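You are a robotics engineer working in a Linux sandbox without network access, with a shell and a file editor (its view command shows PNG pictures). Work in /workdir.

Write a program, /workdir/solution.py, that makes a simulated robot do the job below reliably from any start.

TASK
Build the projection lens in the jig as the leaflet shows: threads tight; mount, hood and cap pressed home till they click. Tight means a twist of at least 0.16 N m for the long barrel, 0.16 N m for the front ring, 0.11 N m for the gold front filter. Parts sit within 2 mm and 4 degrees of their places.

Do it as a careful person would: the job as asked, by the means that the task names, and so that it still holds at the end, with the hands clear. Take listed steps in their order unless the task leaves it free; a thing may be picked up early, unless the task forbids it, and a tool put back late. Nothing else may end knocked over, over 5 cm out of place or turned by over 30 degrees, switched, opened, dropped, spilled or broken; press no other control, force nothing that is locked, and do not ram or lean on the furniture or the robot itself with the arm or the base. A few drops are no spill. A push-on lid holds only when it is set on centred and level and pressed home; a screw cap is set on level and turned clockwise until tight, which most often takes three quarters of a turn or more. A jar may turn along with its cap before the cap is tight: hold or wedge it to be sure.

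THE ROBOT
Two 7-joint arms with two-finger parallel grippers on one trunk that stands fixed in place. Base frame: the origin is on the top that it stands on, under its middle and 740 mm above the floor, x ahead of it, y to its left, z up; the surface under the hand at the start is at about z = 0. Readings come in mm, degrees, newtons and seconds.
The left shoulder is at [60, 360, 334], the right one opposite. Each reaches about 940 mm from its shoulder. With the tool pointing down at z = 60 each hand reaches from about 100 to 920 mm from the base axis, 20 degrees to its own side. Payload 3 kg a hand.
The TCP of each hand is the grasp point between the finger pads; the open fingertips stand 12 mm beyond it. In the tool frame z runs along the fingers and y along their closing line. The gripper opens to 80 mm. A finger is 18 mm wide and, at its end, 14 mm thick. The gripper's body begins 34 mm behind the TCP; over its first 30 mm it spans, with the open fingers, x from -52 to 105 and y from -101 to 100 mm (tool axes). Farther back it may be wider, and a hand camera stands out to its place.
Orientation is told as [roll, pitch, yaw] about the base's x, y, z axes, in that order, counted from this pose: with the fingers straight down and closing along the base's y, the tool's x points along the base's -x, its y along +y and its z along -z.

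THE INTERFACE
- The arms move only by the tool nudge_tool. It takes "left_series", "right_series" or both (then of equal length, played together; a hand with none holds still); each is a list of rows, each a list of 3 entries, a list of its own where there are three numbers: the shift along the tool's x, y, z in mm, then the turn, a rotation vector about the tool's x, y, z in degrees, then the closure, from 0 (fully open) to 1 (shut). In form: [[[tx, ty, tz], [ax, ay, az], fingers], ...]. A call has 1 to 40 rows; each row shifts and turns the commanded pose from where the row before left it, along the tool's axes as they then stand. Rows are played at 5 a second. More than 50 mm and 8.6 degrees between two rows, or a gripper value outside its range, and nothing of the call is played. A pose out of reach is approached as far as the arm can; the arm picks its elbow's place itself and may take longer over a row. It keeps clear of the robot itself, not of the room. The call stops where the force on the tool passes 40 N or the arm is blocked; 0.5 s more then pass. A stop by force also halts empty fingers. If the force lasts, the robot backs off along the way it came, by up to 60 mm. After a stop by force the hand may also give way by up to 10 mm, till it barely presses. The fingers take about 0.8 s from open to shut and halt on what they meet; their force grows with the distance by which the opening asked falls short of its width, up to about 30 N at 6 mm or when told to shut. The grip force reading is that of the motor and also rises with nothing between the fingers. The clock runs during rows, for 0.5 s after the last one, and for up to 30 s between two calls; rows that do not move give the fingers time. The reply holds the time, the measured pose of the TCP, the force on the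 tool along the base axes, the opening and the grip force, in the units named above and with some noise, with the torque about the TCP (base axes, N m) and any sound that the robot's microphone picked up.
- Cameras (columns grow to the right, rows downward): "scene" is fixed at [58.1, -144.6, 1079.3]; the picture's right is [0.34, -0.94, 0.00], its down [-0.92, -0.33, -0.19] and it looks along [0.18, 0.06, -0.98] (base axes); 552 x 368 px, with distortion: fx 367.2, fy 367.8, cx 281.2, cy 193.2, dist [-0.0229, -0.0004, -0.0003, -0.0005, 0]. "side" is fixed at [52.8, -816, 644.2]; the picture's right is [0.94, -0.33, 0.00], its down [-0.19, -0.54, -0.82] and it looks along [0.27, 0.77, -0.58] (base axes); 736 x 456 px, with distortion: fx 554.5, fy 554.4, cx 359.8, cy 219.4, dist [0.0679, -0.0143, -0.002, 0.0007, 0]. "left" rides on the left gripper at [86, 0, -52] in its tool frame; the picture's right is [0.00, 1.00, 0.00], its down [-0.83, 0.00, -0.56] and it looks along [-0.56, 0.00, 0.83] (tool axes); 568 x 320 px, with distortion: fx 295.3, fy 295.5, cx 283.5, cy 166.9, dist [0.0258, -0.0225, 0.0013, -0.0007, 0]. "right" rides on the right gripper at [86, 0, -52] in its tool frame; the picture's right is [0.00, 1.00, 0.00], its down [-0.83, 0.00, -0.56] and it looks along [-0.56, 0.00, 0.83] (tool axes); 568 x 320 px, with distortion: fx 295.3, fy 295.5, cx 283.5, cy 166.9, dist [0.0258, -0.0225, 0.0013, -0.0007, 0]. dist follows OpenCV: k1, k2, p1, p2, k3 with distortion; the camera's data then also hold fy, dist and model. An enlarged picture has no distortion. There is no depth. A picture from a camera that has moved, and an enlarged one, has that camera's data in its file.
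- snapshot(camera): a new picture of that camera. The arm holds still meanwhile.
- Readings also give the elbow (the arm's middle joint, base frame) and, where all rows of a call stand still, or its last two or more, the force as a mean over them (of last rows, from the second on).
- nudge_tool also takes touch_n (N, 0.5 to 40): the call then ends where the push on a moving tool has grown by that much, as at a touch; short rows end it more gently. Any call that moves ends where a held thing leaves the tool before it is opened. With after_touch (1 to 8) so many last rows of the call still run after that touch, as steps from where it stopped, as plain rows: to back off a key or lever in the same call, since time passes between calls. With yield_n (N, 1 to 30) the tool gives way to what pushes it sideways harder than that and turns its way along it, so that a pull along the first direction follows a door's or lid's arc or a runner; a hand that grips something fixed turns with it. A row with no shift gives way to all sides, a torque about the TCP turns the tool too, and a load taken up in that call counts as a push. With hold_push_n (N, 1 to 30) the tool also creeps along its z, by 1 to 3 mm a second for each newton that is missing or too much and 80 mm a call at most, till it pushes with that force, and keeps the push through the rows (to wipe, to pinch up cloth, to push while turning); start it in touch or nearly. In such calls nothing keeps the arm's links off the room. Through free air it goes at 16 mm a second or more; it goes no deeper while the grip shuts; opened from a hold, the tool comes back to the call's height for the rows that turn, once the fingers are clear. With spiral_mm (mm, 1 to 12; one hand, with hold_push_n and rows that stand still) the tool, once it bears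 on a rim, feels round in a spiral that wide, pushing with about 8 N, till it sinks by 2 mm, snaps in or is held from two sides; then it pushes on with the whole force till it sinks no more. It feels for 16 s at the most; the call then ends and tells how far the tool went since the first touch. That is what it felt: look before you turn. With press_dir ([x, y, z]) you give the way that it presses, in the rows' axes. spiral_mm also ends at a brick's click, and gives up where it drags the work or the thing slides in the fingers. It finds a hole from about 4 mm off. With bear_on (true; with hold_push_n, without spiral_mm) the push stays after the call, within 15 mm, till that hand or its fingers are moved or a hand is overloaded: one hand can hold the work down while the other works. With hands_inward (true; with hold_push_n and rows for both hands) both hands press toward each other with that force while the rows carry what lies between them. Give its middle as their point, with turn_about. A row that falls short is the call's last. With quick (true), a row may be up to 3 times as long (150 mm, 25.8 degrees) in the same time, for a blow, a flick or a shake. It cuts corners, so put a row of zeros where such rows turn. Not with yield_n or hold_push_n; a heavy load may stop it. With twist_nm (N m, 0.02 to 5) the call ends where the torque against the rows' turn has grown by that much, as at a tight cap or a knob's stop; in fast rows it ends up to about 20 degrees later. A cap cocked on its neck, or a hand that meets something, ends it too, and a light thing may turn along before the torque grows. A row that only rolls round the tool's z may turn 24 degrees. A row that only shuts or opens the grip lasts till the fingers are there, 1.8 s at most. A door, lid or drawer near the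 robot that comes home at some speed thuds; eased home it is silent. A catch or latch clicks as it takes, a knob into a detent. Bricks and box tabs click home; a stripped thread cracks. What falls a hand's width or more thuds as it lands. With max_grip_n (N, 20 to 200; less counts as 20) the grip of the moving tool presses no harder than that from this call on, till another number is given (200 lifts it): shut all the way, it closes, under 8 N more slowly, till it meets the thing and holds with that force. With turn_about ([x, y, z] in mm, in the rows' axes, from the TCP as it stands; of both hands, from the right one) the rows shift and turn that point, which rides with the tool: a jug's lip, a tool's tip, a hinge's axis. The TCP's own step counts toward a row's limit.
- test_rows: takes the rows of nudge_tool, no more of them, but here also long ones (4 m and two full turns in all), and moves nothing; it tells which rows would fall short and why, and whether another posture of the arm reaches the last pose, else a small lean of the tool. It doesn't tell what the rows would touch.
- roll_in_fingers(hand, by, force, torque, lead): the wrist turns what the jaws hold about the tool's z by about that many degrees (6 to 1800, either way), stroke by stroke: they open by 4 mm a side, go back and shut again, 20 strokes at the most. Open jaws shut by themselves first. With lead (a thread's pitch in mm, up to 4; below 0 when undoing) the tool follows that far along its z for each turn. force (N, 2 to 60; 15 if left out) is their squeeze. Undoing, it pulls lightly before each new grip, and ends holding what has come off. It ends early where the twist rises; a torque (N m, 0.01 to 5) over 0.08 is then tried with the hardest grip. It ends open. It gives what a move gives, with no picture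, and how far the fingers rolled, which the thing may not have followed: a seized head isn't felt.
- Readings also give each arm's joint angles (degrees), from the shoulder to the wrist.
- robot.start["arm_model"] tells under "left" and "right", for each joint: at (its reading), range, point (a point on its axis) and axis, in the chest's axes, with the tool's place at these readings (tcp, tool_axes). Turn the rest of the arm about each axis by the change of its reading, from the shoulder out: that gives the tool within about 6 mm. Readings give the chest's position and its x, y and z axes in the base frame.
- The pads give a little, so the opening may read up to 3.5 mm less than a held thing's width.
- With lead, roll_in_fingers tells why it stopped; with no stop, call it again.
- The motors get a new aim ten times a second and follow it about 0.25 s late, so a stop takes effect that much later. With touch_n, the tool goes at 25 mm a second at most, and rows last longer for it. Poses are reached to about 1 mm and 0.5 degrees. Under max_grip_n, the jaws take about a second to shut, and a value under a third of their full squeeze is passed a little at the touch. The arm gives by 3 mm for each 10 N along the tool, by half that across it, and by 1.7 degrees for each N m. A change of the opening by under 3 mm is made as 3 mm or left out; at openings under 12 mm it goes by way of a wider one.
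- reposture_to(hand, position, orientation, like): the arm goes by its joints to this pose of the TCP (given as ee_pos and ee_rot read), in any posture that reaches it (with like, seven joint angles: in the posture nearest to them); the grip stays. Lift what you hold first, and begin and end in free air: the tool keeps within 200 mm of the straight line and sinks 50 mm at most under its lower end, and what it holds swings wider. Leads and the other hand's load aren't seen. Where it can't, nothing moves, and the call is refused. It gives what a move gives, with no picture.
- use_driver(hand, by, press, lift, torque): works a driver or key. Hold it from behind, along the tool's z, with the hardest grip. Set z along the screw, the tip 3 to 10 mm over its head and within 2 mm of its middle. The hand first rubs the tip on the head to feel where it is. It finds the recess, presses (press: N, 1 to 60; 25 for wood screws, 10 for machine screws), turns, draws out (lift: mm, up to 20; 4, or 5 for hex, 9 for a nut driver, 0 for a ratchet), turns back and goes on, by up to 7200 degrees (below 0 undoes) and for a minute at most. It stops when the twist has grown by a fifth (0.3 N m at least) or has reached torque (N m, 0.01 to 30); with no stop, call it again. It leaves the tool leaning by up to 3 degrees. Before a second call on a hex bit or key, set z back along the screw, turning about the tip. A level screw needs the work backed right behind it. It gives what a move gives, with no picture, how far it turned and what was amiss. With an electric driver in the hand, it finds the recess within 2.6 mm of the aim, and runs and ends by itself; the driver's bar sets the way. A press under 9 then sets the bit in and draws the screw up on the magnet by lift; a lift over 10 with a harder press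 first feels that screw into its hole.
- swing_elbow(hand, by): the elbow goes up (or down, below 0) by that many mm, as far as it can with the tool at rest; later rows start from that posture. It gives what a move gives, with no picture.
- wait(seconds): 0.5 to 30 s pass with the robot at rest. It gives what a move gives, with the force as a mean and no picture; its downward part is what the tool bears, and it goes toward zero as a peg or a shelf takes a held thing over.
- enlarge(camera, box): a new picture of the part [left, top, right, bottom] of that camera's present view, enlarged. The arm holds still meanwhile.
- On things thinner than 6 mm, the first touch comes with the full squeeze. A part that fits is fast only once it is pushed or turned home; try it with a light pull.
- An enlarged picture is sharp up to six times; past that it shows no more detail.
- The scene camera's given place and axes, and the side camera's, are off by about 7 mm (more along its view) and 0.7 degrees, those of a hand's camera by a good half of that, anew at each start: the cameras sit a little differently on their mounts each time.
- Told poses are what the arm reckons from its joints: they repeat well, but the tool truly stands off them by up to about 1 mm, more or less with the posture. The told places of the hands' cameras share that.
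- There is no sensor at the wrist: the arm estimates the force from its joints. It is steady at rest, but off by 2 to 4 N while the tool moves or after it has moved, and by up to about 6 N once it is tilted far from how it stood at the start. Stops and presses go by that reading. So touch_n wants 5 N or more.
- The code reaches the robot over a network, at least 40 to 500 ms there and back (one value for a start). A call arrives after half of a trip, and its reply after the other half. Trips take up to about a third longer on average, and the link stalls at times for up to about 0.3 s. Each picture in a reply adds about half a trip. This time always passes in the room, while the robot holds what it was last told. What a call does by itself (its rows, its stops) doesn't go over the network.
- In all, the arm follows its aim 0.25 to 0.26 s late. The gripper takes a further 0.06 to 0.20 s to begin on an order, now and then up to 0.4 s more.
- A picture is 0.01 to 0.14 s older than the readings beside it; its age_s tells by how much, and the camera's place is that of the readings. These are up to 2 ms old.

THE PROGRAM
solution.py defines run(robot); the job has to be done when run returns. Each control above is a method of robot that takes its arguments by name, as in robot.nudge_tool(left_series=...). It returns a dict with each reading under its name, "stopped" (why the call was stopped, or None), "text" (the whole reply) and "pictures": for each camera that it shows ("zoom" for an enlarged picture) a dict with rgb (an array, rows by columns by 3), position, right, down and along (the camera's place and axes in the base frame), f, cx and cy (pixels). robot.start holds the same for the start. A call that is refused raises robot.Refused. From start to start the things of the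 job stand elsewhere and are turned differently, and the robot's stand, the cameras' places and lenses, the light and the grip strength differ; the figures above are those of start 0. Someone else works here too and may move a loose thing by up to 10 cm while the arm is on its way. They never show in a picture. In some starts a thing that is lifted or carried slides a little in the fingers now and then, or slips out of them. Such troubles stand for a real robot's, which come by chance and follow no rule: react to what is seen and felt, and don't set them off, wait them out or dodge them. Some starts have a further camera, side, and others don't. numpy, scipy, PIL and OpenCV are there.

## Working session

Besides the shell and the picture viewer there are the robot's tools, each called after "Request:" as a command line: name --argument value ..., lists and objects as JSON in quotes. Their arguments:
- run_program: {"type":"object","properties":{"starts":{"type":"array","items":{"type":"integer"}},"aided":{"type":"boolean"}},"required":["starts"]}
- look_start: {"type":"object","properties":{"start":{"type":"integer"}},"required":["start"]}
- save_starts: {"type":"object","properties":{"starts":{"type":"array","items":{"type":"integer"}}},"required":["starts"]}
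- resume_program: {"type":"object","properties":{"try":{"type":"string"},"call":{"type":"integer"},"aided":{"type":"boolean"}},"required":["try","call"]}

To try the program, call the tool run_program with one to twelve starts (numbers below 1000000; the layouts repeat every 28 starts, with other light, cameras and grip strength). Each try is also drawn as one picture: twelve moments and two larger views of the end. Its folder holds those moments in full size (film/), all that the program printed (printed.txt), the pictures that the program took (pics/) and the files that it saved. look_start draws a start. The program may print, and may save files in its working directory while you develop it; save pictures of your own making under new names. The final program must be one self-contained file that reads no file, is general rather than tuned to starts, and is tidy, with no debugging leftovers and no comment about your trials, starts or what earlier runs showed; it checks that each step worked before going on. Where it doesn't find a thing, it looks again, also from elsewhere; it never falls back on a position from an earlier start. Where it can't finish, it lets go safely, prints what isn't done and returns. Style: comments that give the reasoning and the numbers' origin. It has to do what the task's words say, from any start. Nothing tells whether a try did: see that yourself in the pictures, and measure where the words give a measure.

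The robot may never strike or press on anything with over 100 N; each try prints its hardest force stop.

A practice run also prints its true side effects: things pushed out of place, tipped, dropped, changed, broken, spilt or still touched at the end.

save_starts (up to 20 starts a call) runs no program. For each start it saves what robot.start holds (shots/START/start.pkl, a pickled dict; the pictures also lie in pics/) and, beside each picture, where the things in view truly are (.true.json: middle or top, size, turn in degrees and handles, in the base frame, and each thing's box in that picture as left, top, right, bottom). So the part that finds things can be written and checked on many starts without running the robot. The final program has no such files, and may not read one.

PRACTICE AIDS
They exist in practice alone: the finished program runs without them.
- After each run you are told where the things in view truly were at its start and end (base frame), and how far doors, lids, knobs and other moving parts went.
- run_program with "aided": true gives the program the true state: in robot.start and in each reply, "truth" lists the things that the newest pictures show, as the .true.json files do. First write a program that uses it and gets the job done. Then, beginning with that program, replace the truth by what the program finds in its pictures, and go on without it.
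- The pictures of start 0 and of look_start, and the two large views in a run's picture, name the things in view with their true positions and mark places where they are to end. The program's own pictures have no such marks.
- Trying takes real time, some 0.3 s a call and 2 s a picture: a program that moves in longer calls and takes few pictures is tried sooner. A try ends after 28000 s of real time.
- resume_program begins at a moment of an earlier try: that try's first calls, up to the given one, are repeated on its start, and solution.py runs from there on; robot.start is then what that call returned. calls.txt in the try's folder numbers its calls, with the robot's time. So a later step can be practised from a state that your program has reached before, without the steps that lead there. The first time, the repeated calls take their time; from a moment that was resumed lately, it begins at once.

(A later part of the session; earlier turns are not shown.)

```bash
cd /workdir; cat dev/p5_job.py
```

```text
# --------------------------------------------------------------------------- the job

# x, y and lean of the left hand's views from z = 330. Mirrored, they cover the table as far as the hands reach.
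VIEWS = ((540, 330, 20), (420, 400, 36), (300, 140, 40), (470, 40, 25))
MORE_VIEWS = ((600, 250, 15), (540, 500, 22), (300, 520, 42), (300, 60, 45))
# Distance from the TCP, yaw inward from the arm's bearing, and lean of the views that calibrate a camera on the jig.
JIG_VIEWS = ((150, -45, 0), (62, -90, 0), (62, 0, 0), (120, 0, 25), (62, 90, 0), (120, 110, 25), (150, 135, 0), (62, 180, 0))
GAP = 16.0                                      # the open jaws are so much wider than the part
HAND_ROOM = 170.0                               # a leaning palm and camera come down within this distance of a grasp
TIGHT = 0.24                                    # half as much again as asked; at about 0.3 the mount's catch lets go
STRAY_MISFIT = 0.62                             # a part that is truly there has less; see fit_stray
SAG = 0.3                                       # pressing down, the arm yields outward by this share of what it yields upward
LEANS = (0, 25, 35, 45, 52, -12, -24)           # beyond these the palm or the camera meets the table
STAND_UP_LEAN = 45.0                            # half of the quarter turn, so that the palm clears the table at both ends


class Hold:
    """A part in a hand."""

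    def __init__(self, arm, thing):
        self.arm, self.part, self.origin = arm, thing.part, (thing, arm.aim)
        self.yaw, self.lean, self.width = thing.pose[3] - arm.aim[3], round(arm.aim[4]), arm.width
        self.foot = (thing.pose[:3] - arm.at) @ arm.axes * [1, 0, 1]        # closing has centred it between the fingers
        if isinstance(thing, Stray):
            thing = Stray(thing.part, np.r_[thing.pose[:3], arm.aim[3], thing.tilts(arm.aim[3])[0]])
        self.points = (thing.hull() - thing.pose[:3]) @ arm.axes + self.foot
        if isinstance(thing, Stray):
            self.turn_up(thing.pose[4])

    def pose(self, foot, yaw):
        """The hand's pose that puts the part's foot there."""
        pose = np.r_[foot, yaw, self.lean]
        return shifted(pose, -tool_axes(pose) @ self.foot)

    def turn_up(self, tilt):
        """From now on, poses hold a stray part as near upright as the table lets the hand lean."""
        def lowest(points, lean):
            return (points @ tool_axes([0, 0, 0, 0, lean])[2]).min()
        hand = np.vstack([PALM, finger_points(self.width)])
        leans = [lean for lean in range(-38, 53, 2) if lowest(hand, lean) > lowest(self.points, lean) + 2]
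        self.lean = min(leans or [self.lean], key=lambda lean: landing(self.part, tilt + lean - self.lean))
        axes = tool_axes([0, 0, 0, 0, self.lean])
        self.foot = np.r_[(axes @ self.foot)[:2], lowest(self.points, self.lean)] @ axes

    def stand_up(self):
        """From now on, poses hold the barrel upright on its flange."""
        flange = [-BARREL.height / 2, 0, LYING_BARREL.grip + BARREL.height / 2 * math.sin(math.radians(BARREL_DIP))]
        self.foot = self.foot + flange @ tool_axes([0, 0, 0, 0, self.lean])
        self.part, self.lean = BARREL, self.lean - 90 - BARREL_DIP


def fingers_drop(lean):
    """How far the fingers' lowest edge lies under the TCP."""
    return TIP * math.cos(math.radians(lean)) + 9 * abs(math.sin(math.radians(lean)))


def grasps(thing, arm):
    """Grasps on a thing, each with the cost of the extra handling that it brings. Close to an arm's base a hand
    has to lean; the part is then moved to a free place and taken anew from straight above."""
    part, found = thing.part, []
    if part is LYING_BARREL:
        for turn, lean in itertools.product((0, 180), (0, 25, STAND_UP_LEAN, 52, -20)):
            yaw = thing.pose[3] + turn
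            # A leaning palm has to hang over the barrel's end. At the wide end the pads have to be well on the flange.
            place = thing.pose[:2] + (30 if (turn == 0) == (lean > 0) else 37) * np.sign(lean) * unit(yaw)
            cost = 0 if (turn, lean) == (0, STAND_UP_LEAN) else 60 + abs(lean)
            found.append((cost, np.r_[place, thing.pose[2] + part.grip, yaw, lean]))
    elif isinstance(thing, Stray):
        for turn, lean, beyond in itertools.product(range(0, 360, 15), LEANS + (-33,), (0, 2.5, 5, 7.5)):
            yaw = thing.pose[3] + turn
            (tilt, across), (rim, out, width) = thing.tilts(yaw), thing.end([0, 0, 0, yaw, lean])
            pose = np.r_[rim + beyond * out, yaw, lean]
            plate = part is MOUNT and width != part.width
            if abs(across) < 25 and pose[2] > fingers_drop(lean) + 1.5 and not (plate and turn % 90):
                ending = min(landing(part, tilt + new - lean) for new in range(-28, 53, 4))
                found.append((ending + abs(across) + 2 * beyond + 0.1 * abs(lean), pose))
    else:
        for yaw, lean in itertools.product(range(0, 360, 15), LEANS):
            height = thing.pose[2] + part.grip - TIP + fingers_drop(lean)
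            found.append((60 * (lean != 0) + abs(lean), np.r_[thing.pose[:2], height, yaw, lean]))
    for cost, pose in found:
        pose[3], wound = arm.yaw_near(pose[:2], pose[3])
        wrist = np.linalg.norm(backed(pose, WRIST_BACK)[:2] - arm.base)
        other_shoulder = np.linalg.norm(pose[:2] - arm.base * [1, -1])
        if 255 < wrist < 810 and other_shoulder > 155:      # beyond these limits the robot finds no grasp in reach
            cost += 2 * arm.overbend(pose)
            yield cost + 0.06 * wound + 0.2 * max(0, 290 - wrist, wrist - 700) + 0.3 * max(0, 330 - other_shoulder), pose


def look_back(part):
    """How far the hand stands back from a grasp for the camera to see the whole part."""
    return 75.0 if part is LYING_BARREL else part.height - part.grip + 40


def room_for(room, arm, thing, grasp):
    """Least room around the open hand as it goes from that look to the grasp."""
    poses = [backed(grasp, mm) for mm in np.linspace(0, look_back(thing.part), 4)]
    return room.clearance(arm, poses, min(80, thing.width(grasp) + GAP), without=thing)


class Job:
    def __init__(self, robot):
        self.robot = Listener(robot)
        self.arms = [Arm(self.robot, name) for name in ("left", "right")]
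        self.room = Room()
        self.working = None         # the arm that is not parked
        self.hold = None
        self.placed = []            # the parts in the jig
        self.done = 0               # how many of them are fastened and checked
        self.slipped = None         # where a part last left the hand unasked
        self.hemmed = None          # where a part stands that no hand could get at
        self.missed = []            # each arm and grasp that it did not get down to
        self.doubted = None         # a thing that turned out not to be what the last survey took it for
        self.drift = np.zeros(2)    # how far the top of the lens stands off the jig's middle
        self.tries = 0              # failed tries at the part that is due

    # ----------------------------------------------------------------------- moving

    def route(self, arm, goal, then=()):
        """A clear way to the goal, from which the arm also reaches the poses that follow; or None."""
        def room(poses):
            return self.room.clearance(arm, poses, arm.width, self.hold and self.hold.points)
        arm.unwind()
        need, overbend = min(10.0, room([arm.aim, goal]) - 1), arm.overbend([arm.aim, goal]) + 8
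        for way in arm.ways(goal):
            poses = densified([arm.aim, *way], 15, 10)
            if arm.overbend(poses) < overbend and room(poses) > need:
                short = arm.falls_short([*way, *then])
                if not short:
                    return way
                if short[0] >= len(way) - 1:        # it is the goal itself, so no other way will do
                    break
        return None

    def move(self, arm, *poses, step=40.0):
        arrived = arm.line(*poses, step=step)
        self.check_hold()
        if not arrived:
            raise Mishap(f"the {arm.name} arm was stopped: {arm.reply['stopped'] or 'out of reach'}")

    def travel(self, arm, goal):
        way = self.route(arm, goal)
        if way is None:
            raise Mishap(f"there is no clear way for the {arm.name} arm")
        self.move(arm, *way)

    def park(self, arm):
        goal = np.array([PARK[0], PARK[1] * arm.side, PARK[2], 0, 0])
        way = self.room.jig is not None and self.route(arm, goal)
        self.move(arm, *(way or [raised(arm.aim, max(arm.aim[2], 340)), goal]))

    def use(self, arm):
        """One arm works at a time; the other waits high at its own side."""
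        if self.working not in (None, arm):
            self.park(self.working)
        self.working = arm

    # ----------------------------------------------------------------------- looking

    def screens(self):
        """The lens, as a solid that hides what lies behind it."""
        if not self.placed:
            return []
        radius = max(part.radius for part in self.placed) + 2
        return [np.vstack([circle(radius, z, 16)[0] + self.room.jig[:3] for z in (FRAME_TOP, self.room.tower)])]

    def overviews(self, views):
        """Takes each hand through these views, and yields the arm and its picture at each."""
        for arm in sorted(self.arms, key=lambda arm: arm is not self.working):
            self.use(arm)
            self.park(arm)
            for x, y, lean in views:
                self.move(arm, np.array([x, y * arm.side, 330.0, 0, lean]))
                yield arm, photo(arm, screens=self.screens())

    def views_of(self, place, half):
        """Pictures of half mm round a place, from as many sides as a hand gets to."""
        pictures = []
        arms = sorted(self.arms, key=lambda arm: abs(math.dist(arm.base, place[:2]) - 480))     # the middle of an arm's reach
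        for lean, arm in itertools.product((0, 30), arms):
            self.use(arm)
            arm.opening = 80.0
            for turn in (-75, 15, 105, 185):
                on_it = np.r_[place, bearing(place[:2] - arm.base) - arm.side * turn, lean]
                poses = (backed(on_it, 1.6 * half + more) for more in range(0, 150, 25))
                pose = next((pose for pose in poses if self.room.clearance(arm, pose, 80) > 15), None)
                way = pose is not None and self.route(arm, pose)
                if way and arm.line(*way, step=40):
                    pictures.append(photo(arm, place, half, self.screens()))
            if len(pictures) > 2:
                break
        return pictures

    def set_up(self):
        """Find the table, the leaflet and the jig, and calibrate both cameras on the jig."""
        for arm in self.arms:
            self.park(arm)
        pictures = []
        for views in (VIEWS, MORE_VIEWS):
            pictures += [picture for _, picture in self.overviews(views)]
            self.room.table, self.room.leaflet, self.room.jig = furniture(pictures)
            if self.room.jig is not None:
                break
        else:
            raise Trouble("the jig is not to be seen")
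        for arm in reversed(self.arms):
            self.use(arm)
            self.calibrate(arm)
        self.room.jig = np.mean([arm.jig for arm in self.arms], 0)

    def calibrate(self, arm):
        middle, pictures = self.room.jig[:3] + [0, 0, FRAME_TOP], []
        for extra in np.array([0, -25]) + 9 * self.tries:
            for distance, turn, lean in JIG_VIEWS:
                pose = backed(np.r_[middle, bearing(middle[:2] - arm.base) - arm.side * (turn + extra), lean], distance)
                way = self.room.clearance(arm, pose, arm.width) > 10 and self.route(arm, pose)
                if way:
                    self.move(arm, *way)
                    pictures.append(photo(arm, middle, 60))
            lens, jig, error = calibrate(pictures, self.room.jig)
            if error < 0.3:
                arm.lens, arm.jig = lens, jig
                return
        raise Mishap(f"the {arm.name} camera's views of the jig do not agree")

    def survey(self):
        """Find the parts that are still loose."""
        wanted, guesses, places = STEPS[len(self.placed):], [], []
        self.room.things = []
        # Once the whole table has been seen, a part in poor light is better guessed at than given up.
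        for views, worst in ((VIEWS, 1.0), (MORE_VIEWS, 1.4)):
            for arm, picture in self.overviews(views):
                for xy, half in blobs(picture):
                    # The robot's own mast stands at the origin.
                    if half < 42 and np.linalg.norm(xy) > 60 and self.room.distance(np.r_[xy, 0]) > 0:
                        guesses += guesses_at(photo(arm, np.r_[xy, 15], 58), xy, half, wanted)
                        places.append(xy)
            things = identify(guesses, places, wanted, worst, self.doubted)
            if sum(thing.part is not None for thing in things) == len(wanted):
                break
        self.room.things, self.doubted = things, None

    def inspect(self, arm, part, foot):
        """Whether the part stands in the lens with its foot at that height. The camera looks down at about 50 degrees,
        so a part that stands too high seems nearly as far off the axis. A glint may hide a rim from one side."""
        place, top = arm.jig[:3] + [0, 0, foot], max(self.room.tower, foot + part.height)
        for turn in (0, 60):
            self.move(arm, raised(arm.aim, arm.jig[2] + top + 40))
            if turn:
                self.move(arm, shifted(arm.aim, [0, 0, 0, turn]))
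            picture = photo(arm, place + [0, 0, part.height], 1.5 * part.radius)
            if part.joint == "slide":
                off, seen = np.zeros(2), shows_near_side(picture, part, place)
            else:
                pose, score = fit(picture, part, np.r_[place, arm.jig[3]], 8, 6)
                off = pose[:2] - arm.jig[:2]
                seen = score > 0.45 and np.linalg.norm(off) < 2.8
            if seen:
                # Only loose cells can stand off the axis. The picture is about as sure as the place where one was let go.
                self.room.tower, self.drift = top, 0.6 * off * (part.joint == "stack")
                return True
        return False

    # ----------------------------------------------------------------------- taking and setting down

    def check_hold(self):
        if self.hold and abs(self.hold.arm.width - self.hold.width) > 2.5:
            part, self.slipped, self.hold = self.hold.part, self.hold.arm.at[:2], None
            raise Mishap(f"the {part.name} is no longer in the hand")

    def approach(self, thing):
        """Choose the best grasp that an arm can get to, and go to where the camera sees the thing from there."""
        options = []
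        for arm in self.arms:
            for cost, grasp in grasps(thing, arm):
< truncated lines 278-390 >
...ngs
                if thing.part and thing.outside(xy) > 0 and math.dist(thing.pose[:2], xy) < HAND_ROOM]
        if near:
            self.take(min(near, key=lambda thing: thing.outside(xy) - thing.top))       # a tall one is more in the way
            self.set_down([xy])

    def loose(self, part):
        return [thing for thing in self.room.things if thing.part and thing.part.name == part.name]

    def missing(self, part):
        return len(self.loose(part)) < sum(step.name == part.name for step in STEPS[len(self.placed):])

    def fetch(self, part):
        """Ends with the part upright in a hand that points straight down."""
        for _ in range(5):
            if not self.loose(part):
                raise Mishap(f"the {part.name} is not to be seen")
            self.take(min(self.loose(part), key=lambda thing: np.linalg.norm(thing.pose[:2] - self.working.at[:2])))
            hold = self.hold
            if hold.part is not LYING_BARREL and hold.lean == 0:
                return
            if hold.part is LYING_BARREL and hold.lean == STAND_UP_LEAN and abs(wrap(hold.yaw)) < 10:
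                hold.stand_up()
            self.set_down()
        raise Mishap(f"the {part.name} could not be taken from above")

    # ----------------------------------------------------------------------- picking up what has fallen

    def strays(self, part, xy, reach, without=None):
        """The ways in which the part may lie within reach of that place and clear of the other parts, the best first."""
        place, reach = np.r_[xy, FRAME_TOP], reach + part.height / 2
        known = [thing for thing in self.room.things if thing.part and thing is not without]
        pictures = self.views_of(place, reach + part.radius)
        if len(pictures) < 2:
            return []
        return find_strays(pictures, part, place, reach, lambda xy: any(thing.outside(xy) < -8 for thing in known))

    def hiding_places(self, part):
        """Where a part may lie that the survey did not find: in a patch that fits no part, on the jig, or where it fell."""
        yield from [thing.pose[:2] for thing in self.room.things if thing.part is None]
        for middle in [self.room.jig[:2]] + [self.slipped] * (self.slipped is not None):
            places = []
            for stray in self.strays(part, middle, 85):
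                if len(places) < 3 and all(math.dist(stray.pose[:2], xy) > 20 for xy in places):
                    places.append(stray.pose[:2])
            yield from places

    def put_right(self, found, thing=None):
        """Carry the best of these strays to a free place and turn it up, a quarter turn at a time, till it stands there.
        thing: what it has been taken for so far."""
        for _ in range(5):
            if not found or found[0].misfit > STRAY_MISFIT:
                return
            stray = found[0]
            self.room.things = [other for other in self.room.things
                                if other is not thing and (other.part or stray.outside(other.pose[:2]) > 10)]
            if stray.stands():
                self.room.things.append(Thing(stray.part, np.r_[stray.pose[:2], 0, stray.pose[3]]))
                return
            self.room.things.append(stray)
            self.take(stray)
            thing = self.set_down()
            found = self.strays(stray.part, thing.pose[:2], 30, thing)      # it may topple that far

    def recover(self, part):
        """See to it that the part stands upright on the table. The survey misses one that lies on the jig or on
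        its side, and takes one on its head for an upright one."""
        for thing in self.loose(part) * (part is not BARREL):
            self.put_right(self.strays(part, thing.pose[:2], 10, thing), thing)
        if self.missing(part):
            found = []
            for xy in self.hiding_places(part):
                found = sorted(found + self.strays(part, xy, 15), key=lambda stray: stray.misfit)
                if found and found[0].misfit < STRAY_MISFIT - 0.15:
                    break
            self.put_right(found)

    # ----------------------------------------------------------------------- putting on

    def lower(self, part):
        """Lower the held part into its place. It is twisted to and fro on the way: sliding friction then leaves
        it free to find its way in. The last stroke is clockwise, so that it never works against a thread."""
        hold, arm = self.hold, self.hold.arm
        axis, rest, top = arm.jig[:2], arm.jig[2] + part.seat + part.travel, arm.jig[2] + max(self.room.tower, FRAME_TOP)
        if part.joint == "screw":
            # A thread pulls its part to the middle. A hand that still held it would lever the mount out of its catch.
            lowest = min(rest + 2, (rest + top) / 2)
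        else:
            # The palm must stay above the barrel, so the narrow rings are let go on it and slide the rest of the way.
            lowest = max(rest - 3, top - 28 - part.grip)
        yaw, swing, stroke = bearing(axis - arm.base) - 45 * arm.side - 48, 96, 12
        if part is MOUNT:
            yaw, swing, stroke = yaw + wrap(arm.jig[3] - hold.yaw - yaw, 90) - 1.5, 3, 1

        def descent(off, start):
            # The cells have about 0.7 mm of play in each other. Each is drawn to the axis as it sinks in, or that would add up.
            shares = [(z, np.interp(z, [rest, max(rest + 1, min(start, top))], [0, 1])) for z in np.arange(lowest, start + 0.5)]
            return [hold.pose(np.r_[axis + share * off, z], yaw + swing * abs(wrap(i, 2 * stroke)) / stroke)
                    for i, (z, share) in enumerate(shares)][::-1]

        off, start, reached = self.drift, top + 4, math.inf
        others = [self.drift + 1.8 * unit(angle) for angle in (0, 180, 90, 270)]
        self.travel(arm, shifted(descent(off, start)[0], [0, 0, 14]))
        while True:
            poses = descent(off, start)
            self.move(arm, poses[0], step=8)
            touched = not arm.play(poses[1:], touch_n=TOUCH)
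            self.check_hold()
            foot = arm.at + arm.axes @ hold.foot
            if not touched or foot[2] < max(rest + 1.5, lowest + 1):
                return
            if foot[2] < reached - 0.3:         # a chamfer has steered the hand toward the hole; go on from there
                off, start, reached = foot[:2] - axis, foot[2], foot[2]
            elif others:
                self.move(arm, shifted(arm.aim, [0, 0, 3]))
                off, start = others.pop(), foot[2] + 3
            else:
                self.move(arm, hold.pose(np.r_[foot[:2], top + 18], arm.aim[3]), step=5)
                raise Mishap(f"the {part.name} catches {foot[2] - rest:.1f} mm above its place")

    def take_off(self, hold, grasp):
        """Take a part that sits badly back off the lens, if it is still where it was let go."""
        arm = hold.arm
        self.move(arm, shifted(grasp, [0, 0, 25]))
        if not arm.feel(shifted(grasp, [0, 0, 1]), 2.0, BUMP):
            arm.grip(0)
            if abs(arm.width - hold.part.width) < 1.5:
                self.hold = hold
            else:
                arm.grip(80)
        self.move(arm, raised(arm.aim, arm.jig[2] + max(self.room.tower, FRAME_TOP) + hold.part.grip + 25), step=8)

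    def hover(self, part):
        """The working arm, brought above the lens if it is elsewhere, with its jaws open for the part."""
        arm = self.working
        if math.dist(arm.at[:2], arm.jig[:2]) > 5:
            arm.opening = part.width + GAP
            self.travel(arm, np.r_[arm.jig[:2], self.room.tower + part.height + 40, arm.yaw_near(arm.jig[:2], 0)[0], 0])
        return arm

    def put_on(self, part):
        # What slips out above the lens may fall into its place.
        if self.missing(part) and self.inspect(self.hover(part), part, part.seat + part.travel):
            return
        if self.tries or self.missing(part):
            self.recover(part)
        self.fetch(part)
        self.lower(part)
        hold, self.hold = self.hold, None
        arm, grasp = hold.arm, hold.arm.aim
        arm.grip(part.width + GAP)
        if not self.inspect(arm, part, part.seat + part.travel):
            self.take_off(hold, grasp)
            raise Mishap(f"the {part.name} is not seated")

    # ----------------------------------------------------------------------- fastening

    def over_lens(self, arm, z):
        return np.r_[arm.jig[:2], arm.jig[2] + z, arm.aim[3], 0]

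    def screw(self, arm, part):
        """Turn the part with a light grip until it has twice in a row refused to follow a firm twist."""
        rolled = firm = 0
        for _ in range(16):
            self.move(arm, self.over_lens(arm, part.seat + part.grip + 2), step=15)
            turned, met = arm.roll(720, 6, TIGHT)
            arm.grip(part.width + GAP)
            rolled += turned
            firm = firm + 1 if met and turned < 30 else 0
            if firm == 2:
                return
            if rolled > 360 * (part.travel / PITCH + 4):
                break
        raise Trouble(f"the {part.name} does not come tight")

    def press(self, arm, start, idle, limit, upright=None):
        """Press down from that pose, step by step, till a catch clicks or is passed (they are 1.3 mm deep) or the force
        is at the limit. Tells where the hand got to. A sideways push of 3 N on top of the lens springs the mount's
        catch, so the arm's sag is made up for, and a hand that grips the lens is steered to where that stands upright."""
        snaps, inward = self.robot.snaps, -unit(bearing(start[:2] - arm.base))
        steer, touched = np.zeros(2), None
        for z in start[2] - np.arange(0, 18, 1.2):
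            sag = 0.0 if touched is None else SAG * (arm.at[2] - z)
            if not arm.play([raised(shifted(start, steer + sag * inward), z)]) or self.robot.snaps > snaps:
                break
            if arm.force[2] - idle > limit or (touched is not None and touched - arm.at[2] > 1.1):
                break
            if touched is None and arm.force[2] - idle > 2.5:
                touched = arm.at[2]
            if upright is not None:
                steer += 0.6 * (upright - arm.at)[:2]
        reached = arm.at
        arm.play([raised(start, reached[2])] * 2)
        return reached

    def push_home(self, arm, part, lift):
        """Grip the part where it stands and press it home; tells whether a catch clicked. One that has sprung only
        takes again once it has been lifted by 3 mm. The mount's pocket is 5 mm deep."""
        self.move(arm, self.over_lens(arm, part.seat + 1 + part.grip), step=15)
        arm.grip(0)
        snaps, start, upright, idle = self.robot.snaps, arm.aim, arm.at, arm.force[2]
        for lift in (lift, True, True):
            for rise in range(2, 8 * lift):
                arm.play([shifted(start, [0, 0, rise])])
                if arm.at[2] - upright[2] > 3:
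                    break
            # The pads slip at about 28 N.
            reached = self.press(arm, shifted(start, [0, 0, 1.3 if lift else -1.2]), idle, 24, upright)
            if self.robot.snaps > snaps:
                break
            # Pressed flat on its seat, the lens has drawn the hand to where it truly stands upright.
            start, upright = shifted(start, reached - upright), reached
        arm.grip(part.width + GAP)
        return self.robot.snaps > snaps

    def thumb(self, arm, part):
        """Press on the part's rim with both fingertips, which bear more force than a grip does."""
        top = part.seat + 1.5 + part.height + TIP
        self.move(arm, self.over_lens(arm, top + 8))
        arm.grip(2 * part.rims[0][0] - 16)
        self.move(arm, self.over_lens(arm, top + 1.5), step=5)
        self.press(arm, arm.aim, arm.force[2], 33)      # one step short of the 40 N that stop a call
        self.move(arm, self.over_lens(arm, top + 8))
        arm.grip(part.width + GAP)

    def latch(self, arm, top):
        """Go on until every catch in the lens has been heard to click and not to spring since. A twist or a
        sideways load on the tall lens easily springs the mount's catch."""
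        wanted = sum(part.joint == "click" for part in self.placed)
        # The cap's catch may be too weak to lift the lens by.
        for attempt, handle in enumerate([top, HOOD if top is CAP else top] * 4):
            if self.robot.snaps - self.robot.pops >= wanted:
                return
            if not self.push_home(arm, handle, attempt > 0 or top.joint != "click"):
                self.thumb(arm, top)
        if self.robot.snaps - self.robot.pops < wanted:
            raise Trouble("a catch does not click")

    def fasten(self, part):
        if part.joint in ("screw", "click"):    # loose cells and rings are no handle to lift the mount by
            arm = self.hover(part)
            if part.joint == "screw":
                self.screw(arm, part)
            self.latch(arm, part)
            self.room.tower = part.seat + part.height
            if not self.inspect(arm, part, part.seat):
                raise Mishap(f"the {part.name} does not look home")

    # ----------------------------------------------------------------------- the whole

    def build(self):
        surveyed = False
        for part in STEPS:
            for self.tries in range(8):
                try:
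                    if any(arm.jig is None for arm in self.arms):
                        self.set_up()
                    if self.hold:
                        self.set_down()
                    if not surveyed:
                        self.survey()
                        surveyed = True
                    if len(self.placed) == self.done:
                        hemmed, self.hemmed = self.hemmed, None
                        if hemmed is not None:
                            self.clear_round(hemmed)
                        if self.tries < 3:      # it must not use up the tries of the part that is due
                            self.make_room()
                        self.put_on(part)
                        self.placed.append(part)
                    self.fasten(part)
                    break
                except Mishap as mishap:
                    print(f"{mishap}; looking again")
                    surveyed = False
            else:
                raise Trouble(f"the {part.name} could not be put on")
            self.done += 1

    def withdraw(self):
        if self.hold:
            self.set_down()
        if self.working:
            self.park(self.working)


def run(robot):
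    job = Job(robot)
    for stage in (job.build, job.withdraw):
        try:
            stage()
        except Exception as trouble:        # whatever went wrong, the hands still let go and withdraw
            print(f"Stopped: {trouble}.")
    left = [part.name for part in STEPS[job.done:]]
    print("Not done: " + ", ".join(left) + "." if left else "The lens is built.")
```

```bash
cd /workdir; sed -n 272,395p dev/p5_job.py
```

```text
    def approach(self, thing):
        """Choose the best grasp that an arm can get to, and go to where the camera sees the thing from there."""
        options = []
        for arm in self.arms:
            for cost, grasp in grasps(thing, arm):
                room = room_for(self.room, arm, thing, grasp)
                if room > 2:
                    # Each new try comes from another side, in case a glint or a neighbour spoilt the last.
                    other_side = 6 * math.cos(math.radians(grasp[3] + 100 * self.tries)) * (self.tries > 0)
                    cost += 80 * sum(other is arm and pose[4] == grasp[4] and math.dist(pose[:3], grasp[:3]) < 4
                                     for other, pose in self.missed)
                    options.append((cost + 3 * max(0, 14 - room) + 3 * (arm is not self.working) + other_side, arm, grasp))
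        tried = collections.Counter()
        for _, arm, grasp in sorted(options, key=lambda option: option[0]):
            tried[arm, grasp[4]] += 1
            if tried[arm, grasp[4]] > 16:       # the rest with this hand and this lean will fare alike
                continue
            self.use(arm)
            arm.opening = min(80, thing.width(grasp) + GAP)
            way = self.route(arm, backed(grasp, look_back(thing.part)), [grasp])
            # Close by the robot's own body, a pose that passed the test may still be missed by a few mm.
            if way and arm.line(*way, step=40):
                return arm, grasp
        self.hemmed = thing.pose[:2]
        raise Mishap(f"neither hand can get at the {thing.part.name}")

    def look_again(self, arm, thing, grasp):
        """The grasp as a look at the thing from close by corrects it."""
        part, before = thing.part, np.r_[thing.pose[:2], arm.jig[2], thing.pose[3]]
        picture = photo(arm, before[:3] + [0, 0, part.grip], 60 if part is LYING_BARREL else 1.7 * part.radius)
        pose, score = fit(picture, part, before, 10, 8)
        if score < 0.4:
            raise Mishap(f"the {part.name} is not where it was seen")
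        if likeliest(picture, STEPS[len(self.placed):], part, pose).name != part.name:
            self.doubted = thing
            raise Mishap(f"what was taken for the {part.name} looks like another part from close by")
        turn = pose[3] - before[3] if part is LYING_BARREL else 0
        grasp = np.r_[pose[:3] + about_z(turn) @ (grasp[:3] - thing.pose[:3]), grasp[3] + turn, grasp[4]]
        thing.pose = pose
        return grasp

    def take(self, thing):
        """Grip the thing and lift it."""
        (arm, grasp), part, stray = self.approach(thing), thing.part, isinstance(thing, Stray)
        if not stray:                           # that one has just been seen from all sides
            grasp = self.look_again(arm, thing, grasp)
        self.move(arm, backed(grasp, look_back(part) - 12))
        if arm.feel(grasp, 2.5, BUMP) or np.linalg.norm(arm.at - grasp[:3]) > 3:
            self.missed.append((arm, grasp))
            arm.follow(1.0)
            self.move(arm, backed(arm.aim, 40))
            raise Mishap(f"the hand did not get down to the {part.name}")
        arm.grip(0)
        if abs(arm.width - thing.width(grasp)) > (3 if stray else 1.5):
            width, self.doubted = arm.width, thing
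            self.let_go(arm, part, thing.width(grasp))
            raise Mishap(f"the jaws closed to {width} mm, which is not the {part.name}")
        self.room.things.remove(thing)
        self.hold = Hold(arm, thing)
        self.move(arm, shifted(arm.aim, [0, 0, 30]), step=15)

    def let_go(self, arm, part, width):
        self.hold = None
        arm.grip(width + GAP)
        self.move(arm, backed(arm.aim, look_back(part)), step=20)

    def free_places(self, shun):
        """Places for the held part, nearest first, from which it can be taken from above; with the hand's pose for each.
        shun: places that it is to leave a hand's room around."""
        hold, arm = self.hold, self.hold.arm
        rooms = self.room, self.room.at_turn(hold.part)
        low, high = self.room.table + [[100, 100], [-100, -100]]
        places = np.stack(np.meshgrid(np.arange(low[0], high[0], 25), np.arange(low[1], high[1], 25)), -1).reshape(-1, 2)
        for xy in sorted(places, key=lambda xy: np.linalg.norm(xy - arm.at[:2])):
            if (cramped(xy) or not 330 < np.linalg.norm(xy - arm.base) < 620 or self.room.distance(np.r_[xy, 0]) < 60
                    or any(math.dist(xy, place) < HAND_ROOM for place in shun)):
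                continue
            for turn in (0, 45, -45, 90, -90, 135, 180):
                pose = hold.pose(np.r_[xy, arm.jig[2]], bearing(xy - arm.base) - arm.side * turn)
                if arm.overbend(pose) > 0:
                    continue
                thing = Thing(hold.part, np.r_[xy, arm.jig[2], pose[3] + hold.yaw])
                poses = [backed(pose, look_back(hold.part)), shifted(pose, [0, 0, 25]), pose]
                if (self.room.clearance(arm, poses, 80, hold.points) > 12
                        and any(all(room_for(room, arm, thing, grasp) > 12 for room in rooms)
                                for cost, grasp in grasps(thing, arm) if cost < 12)):
                    yield thing, pose

    def set_down(self, shun=()):
        """Put the held part in a free place, or failing that back where it was taken from. Gives it as a thing."""
        arm = self.hold.arm
        some = itertools.islice(self.free_places(shun), 0, 120, 3)      # every third, since neighbours fare alike
        for thing, pose in itertools.chain(some, [self.hold.origin]):
            way = self.route(arm, shifted(pose, [0, 0, 25]), [pose])
            if way:
                self.move(arm, *way)
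                if not arm.feel(shifted(pose, [0, 0, 7]), 2.0, BUMP):
                    arm.feel(shifted(pose, [0, 0, -3]), 1.0, TOUCH)
                self.check_hold()
                self.room.things.append(thing)
                self.let_go(arm, thing.part, self.hold.width)
                return thing
        raise Trouble(f"there is no way to set the {self.hold.part.name} down")

    def make_room(self):
        """A part between the jig and the leaflet gets walled in as the lens grows, so it is moved out in time."""
        for thing in [thing for thing in self.room.things if thing.part]:
            later = self.room.at_turn(thing.part)
            options = [(arm, thing, grasp) for arm in self.arms for _, grasp in grasps(thing, arm)]
            if not any(room_for(later, *option) > 7 for option in options):
                now, then = (max([0] + [room_for(room, *option) for option in options]) for room in (self.room, later))
                if now > then + 3:
                    self.take(thing)
                    self.set_down()

    def clear_round(self, xy):
        """Move the nearest neighbour away from a part that no hand could get at."""
        near = [thing for thing in self.room.things
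                if thing.part and thing.outside(xy) > 0 and math.dist(thing.pose[:2], xy) < HAND_ROOM]
        if near:
            self.take(min(near, key=lambda thing: thing.outside(xy) - thing.top))       # a tall one is more in the way
            self.set_down([xy])
```

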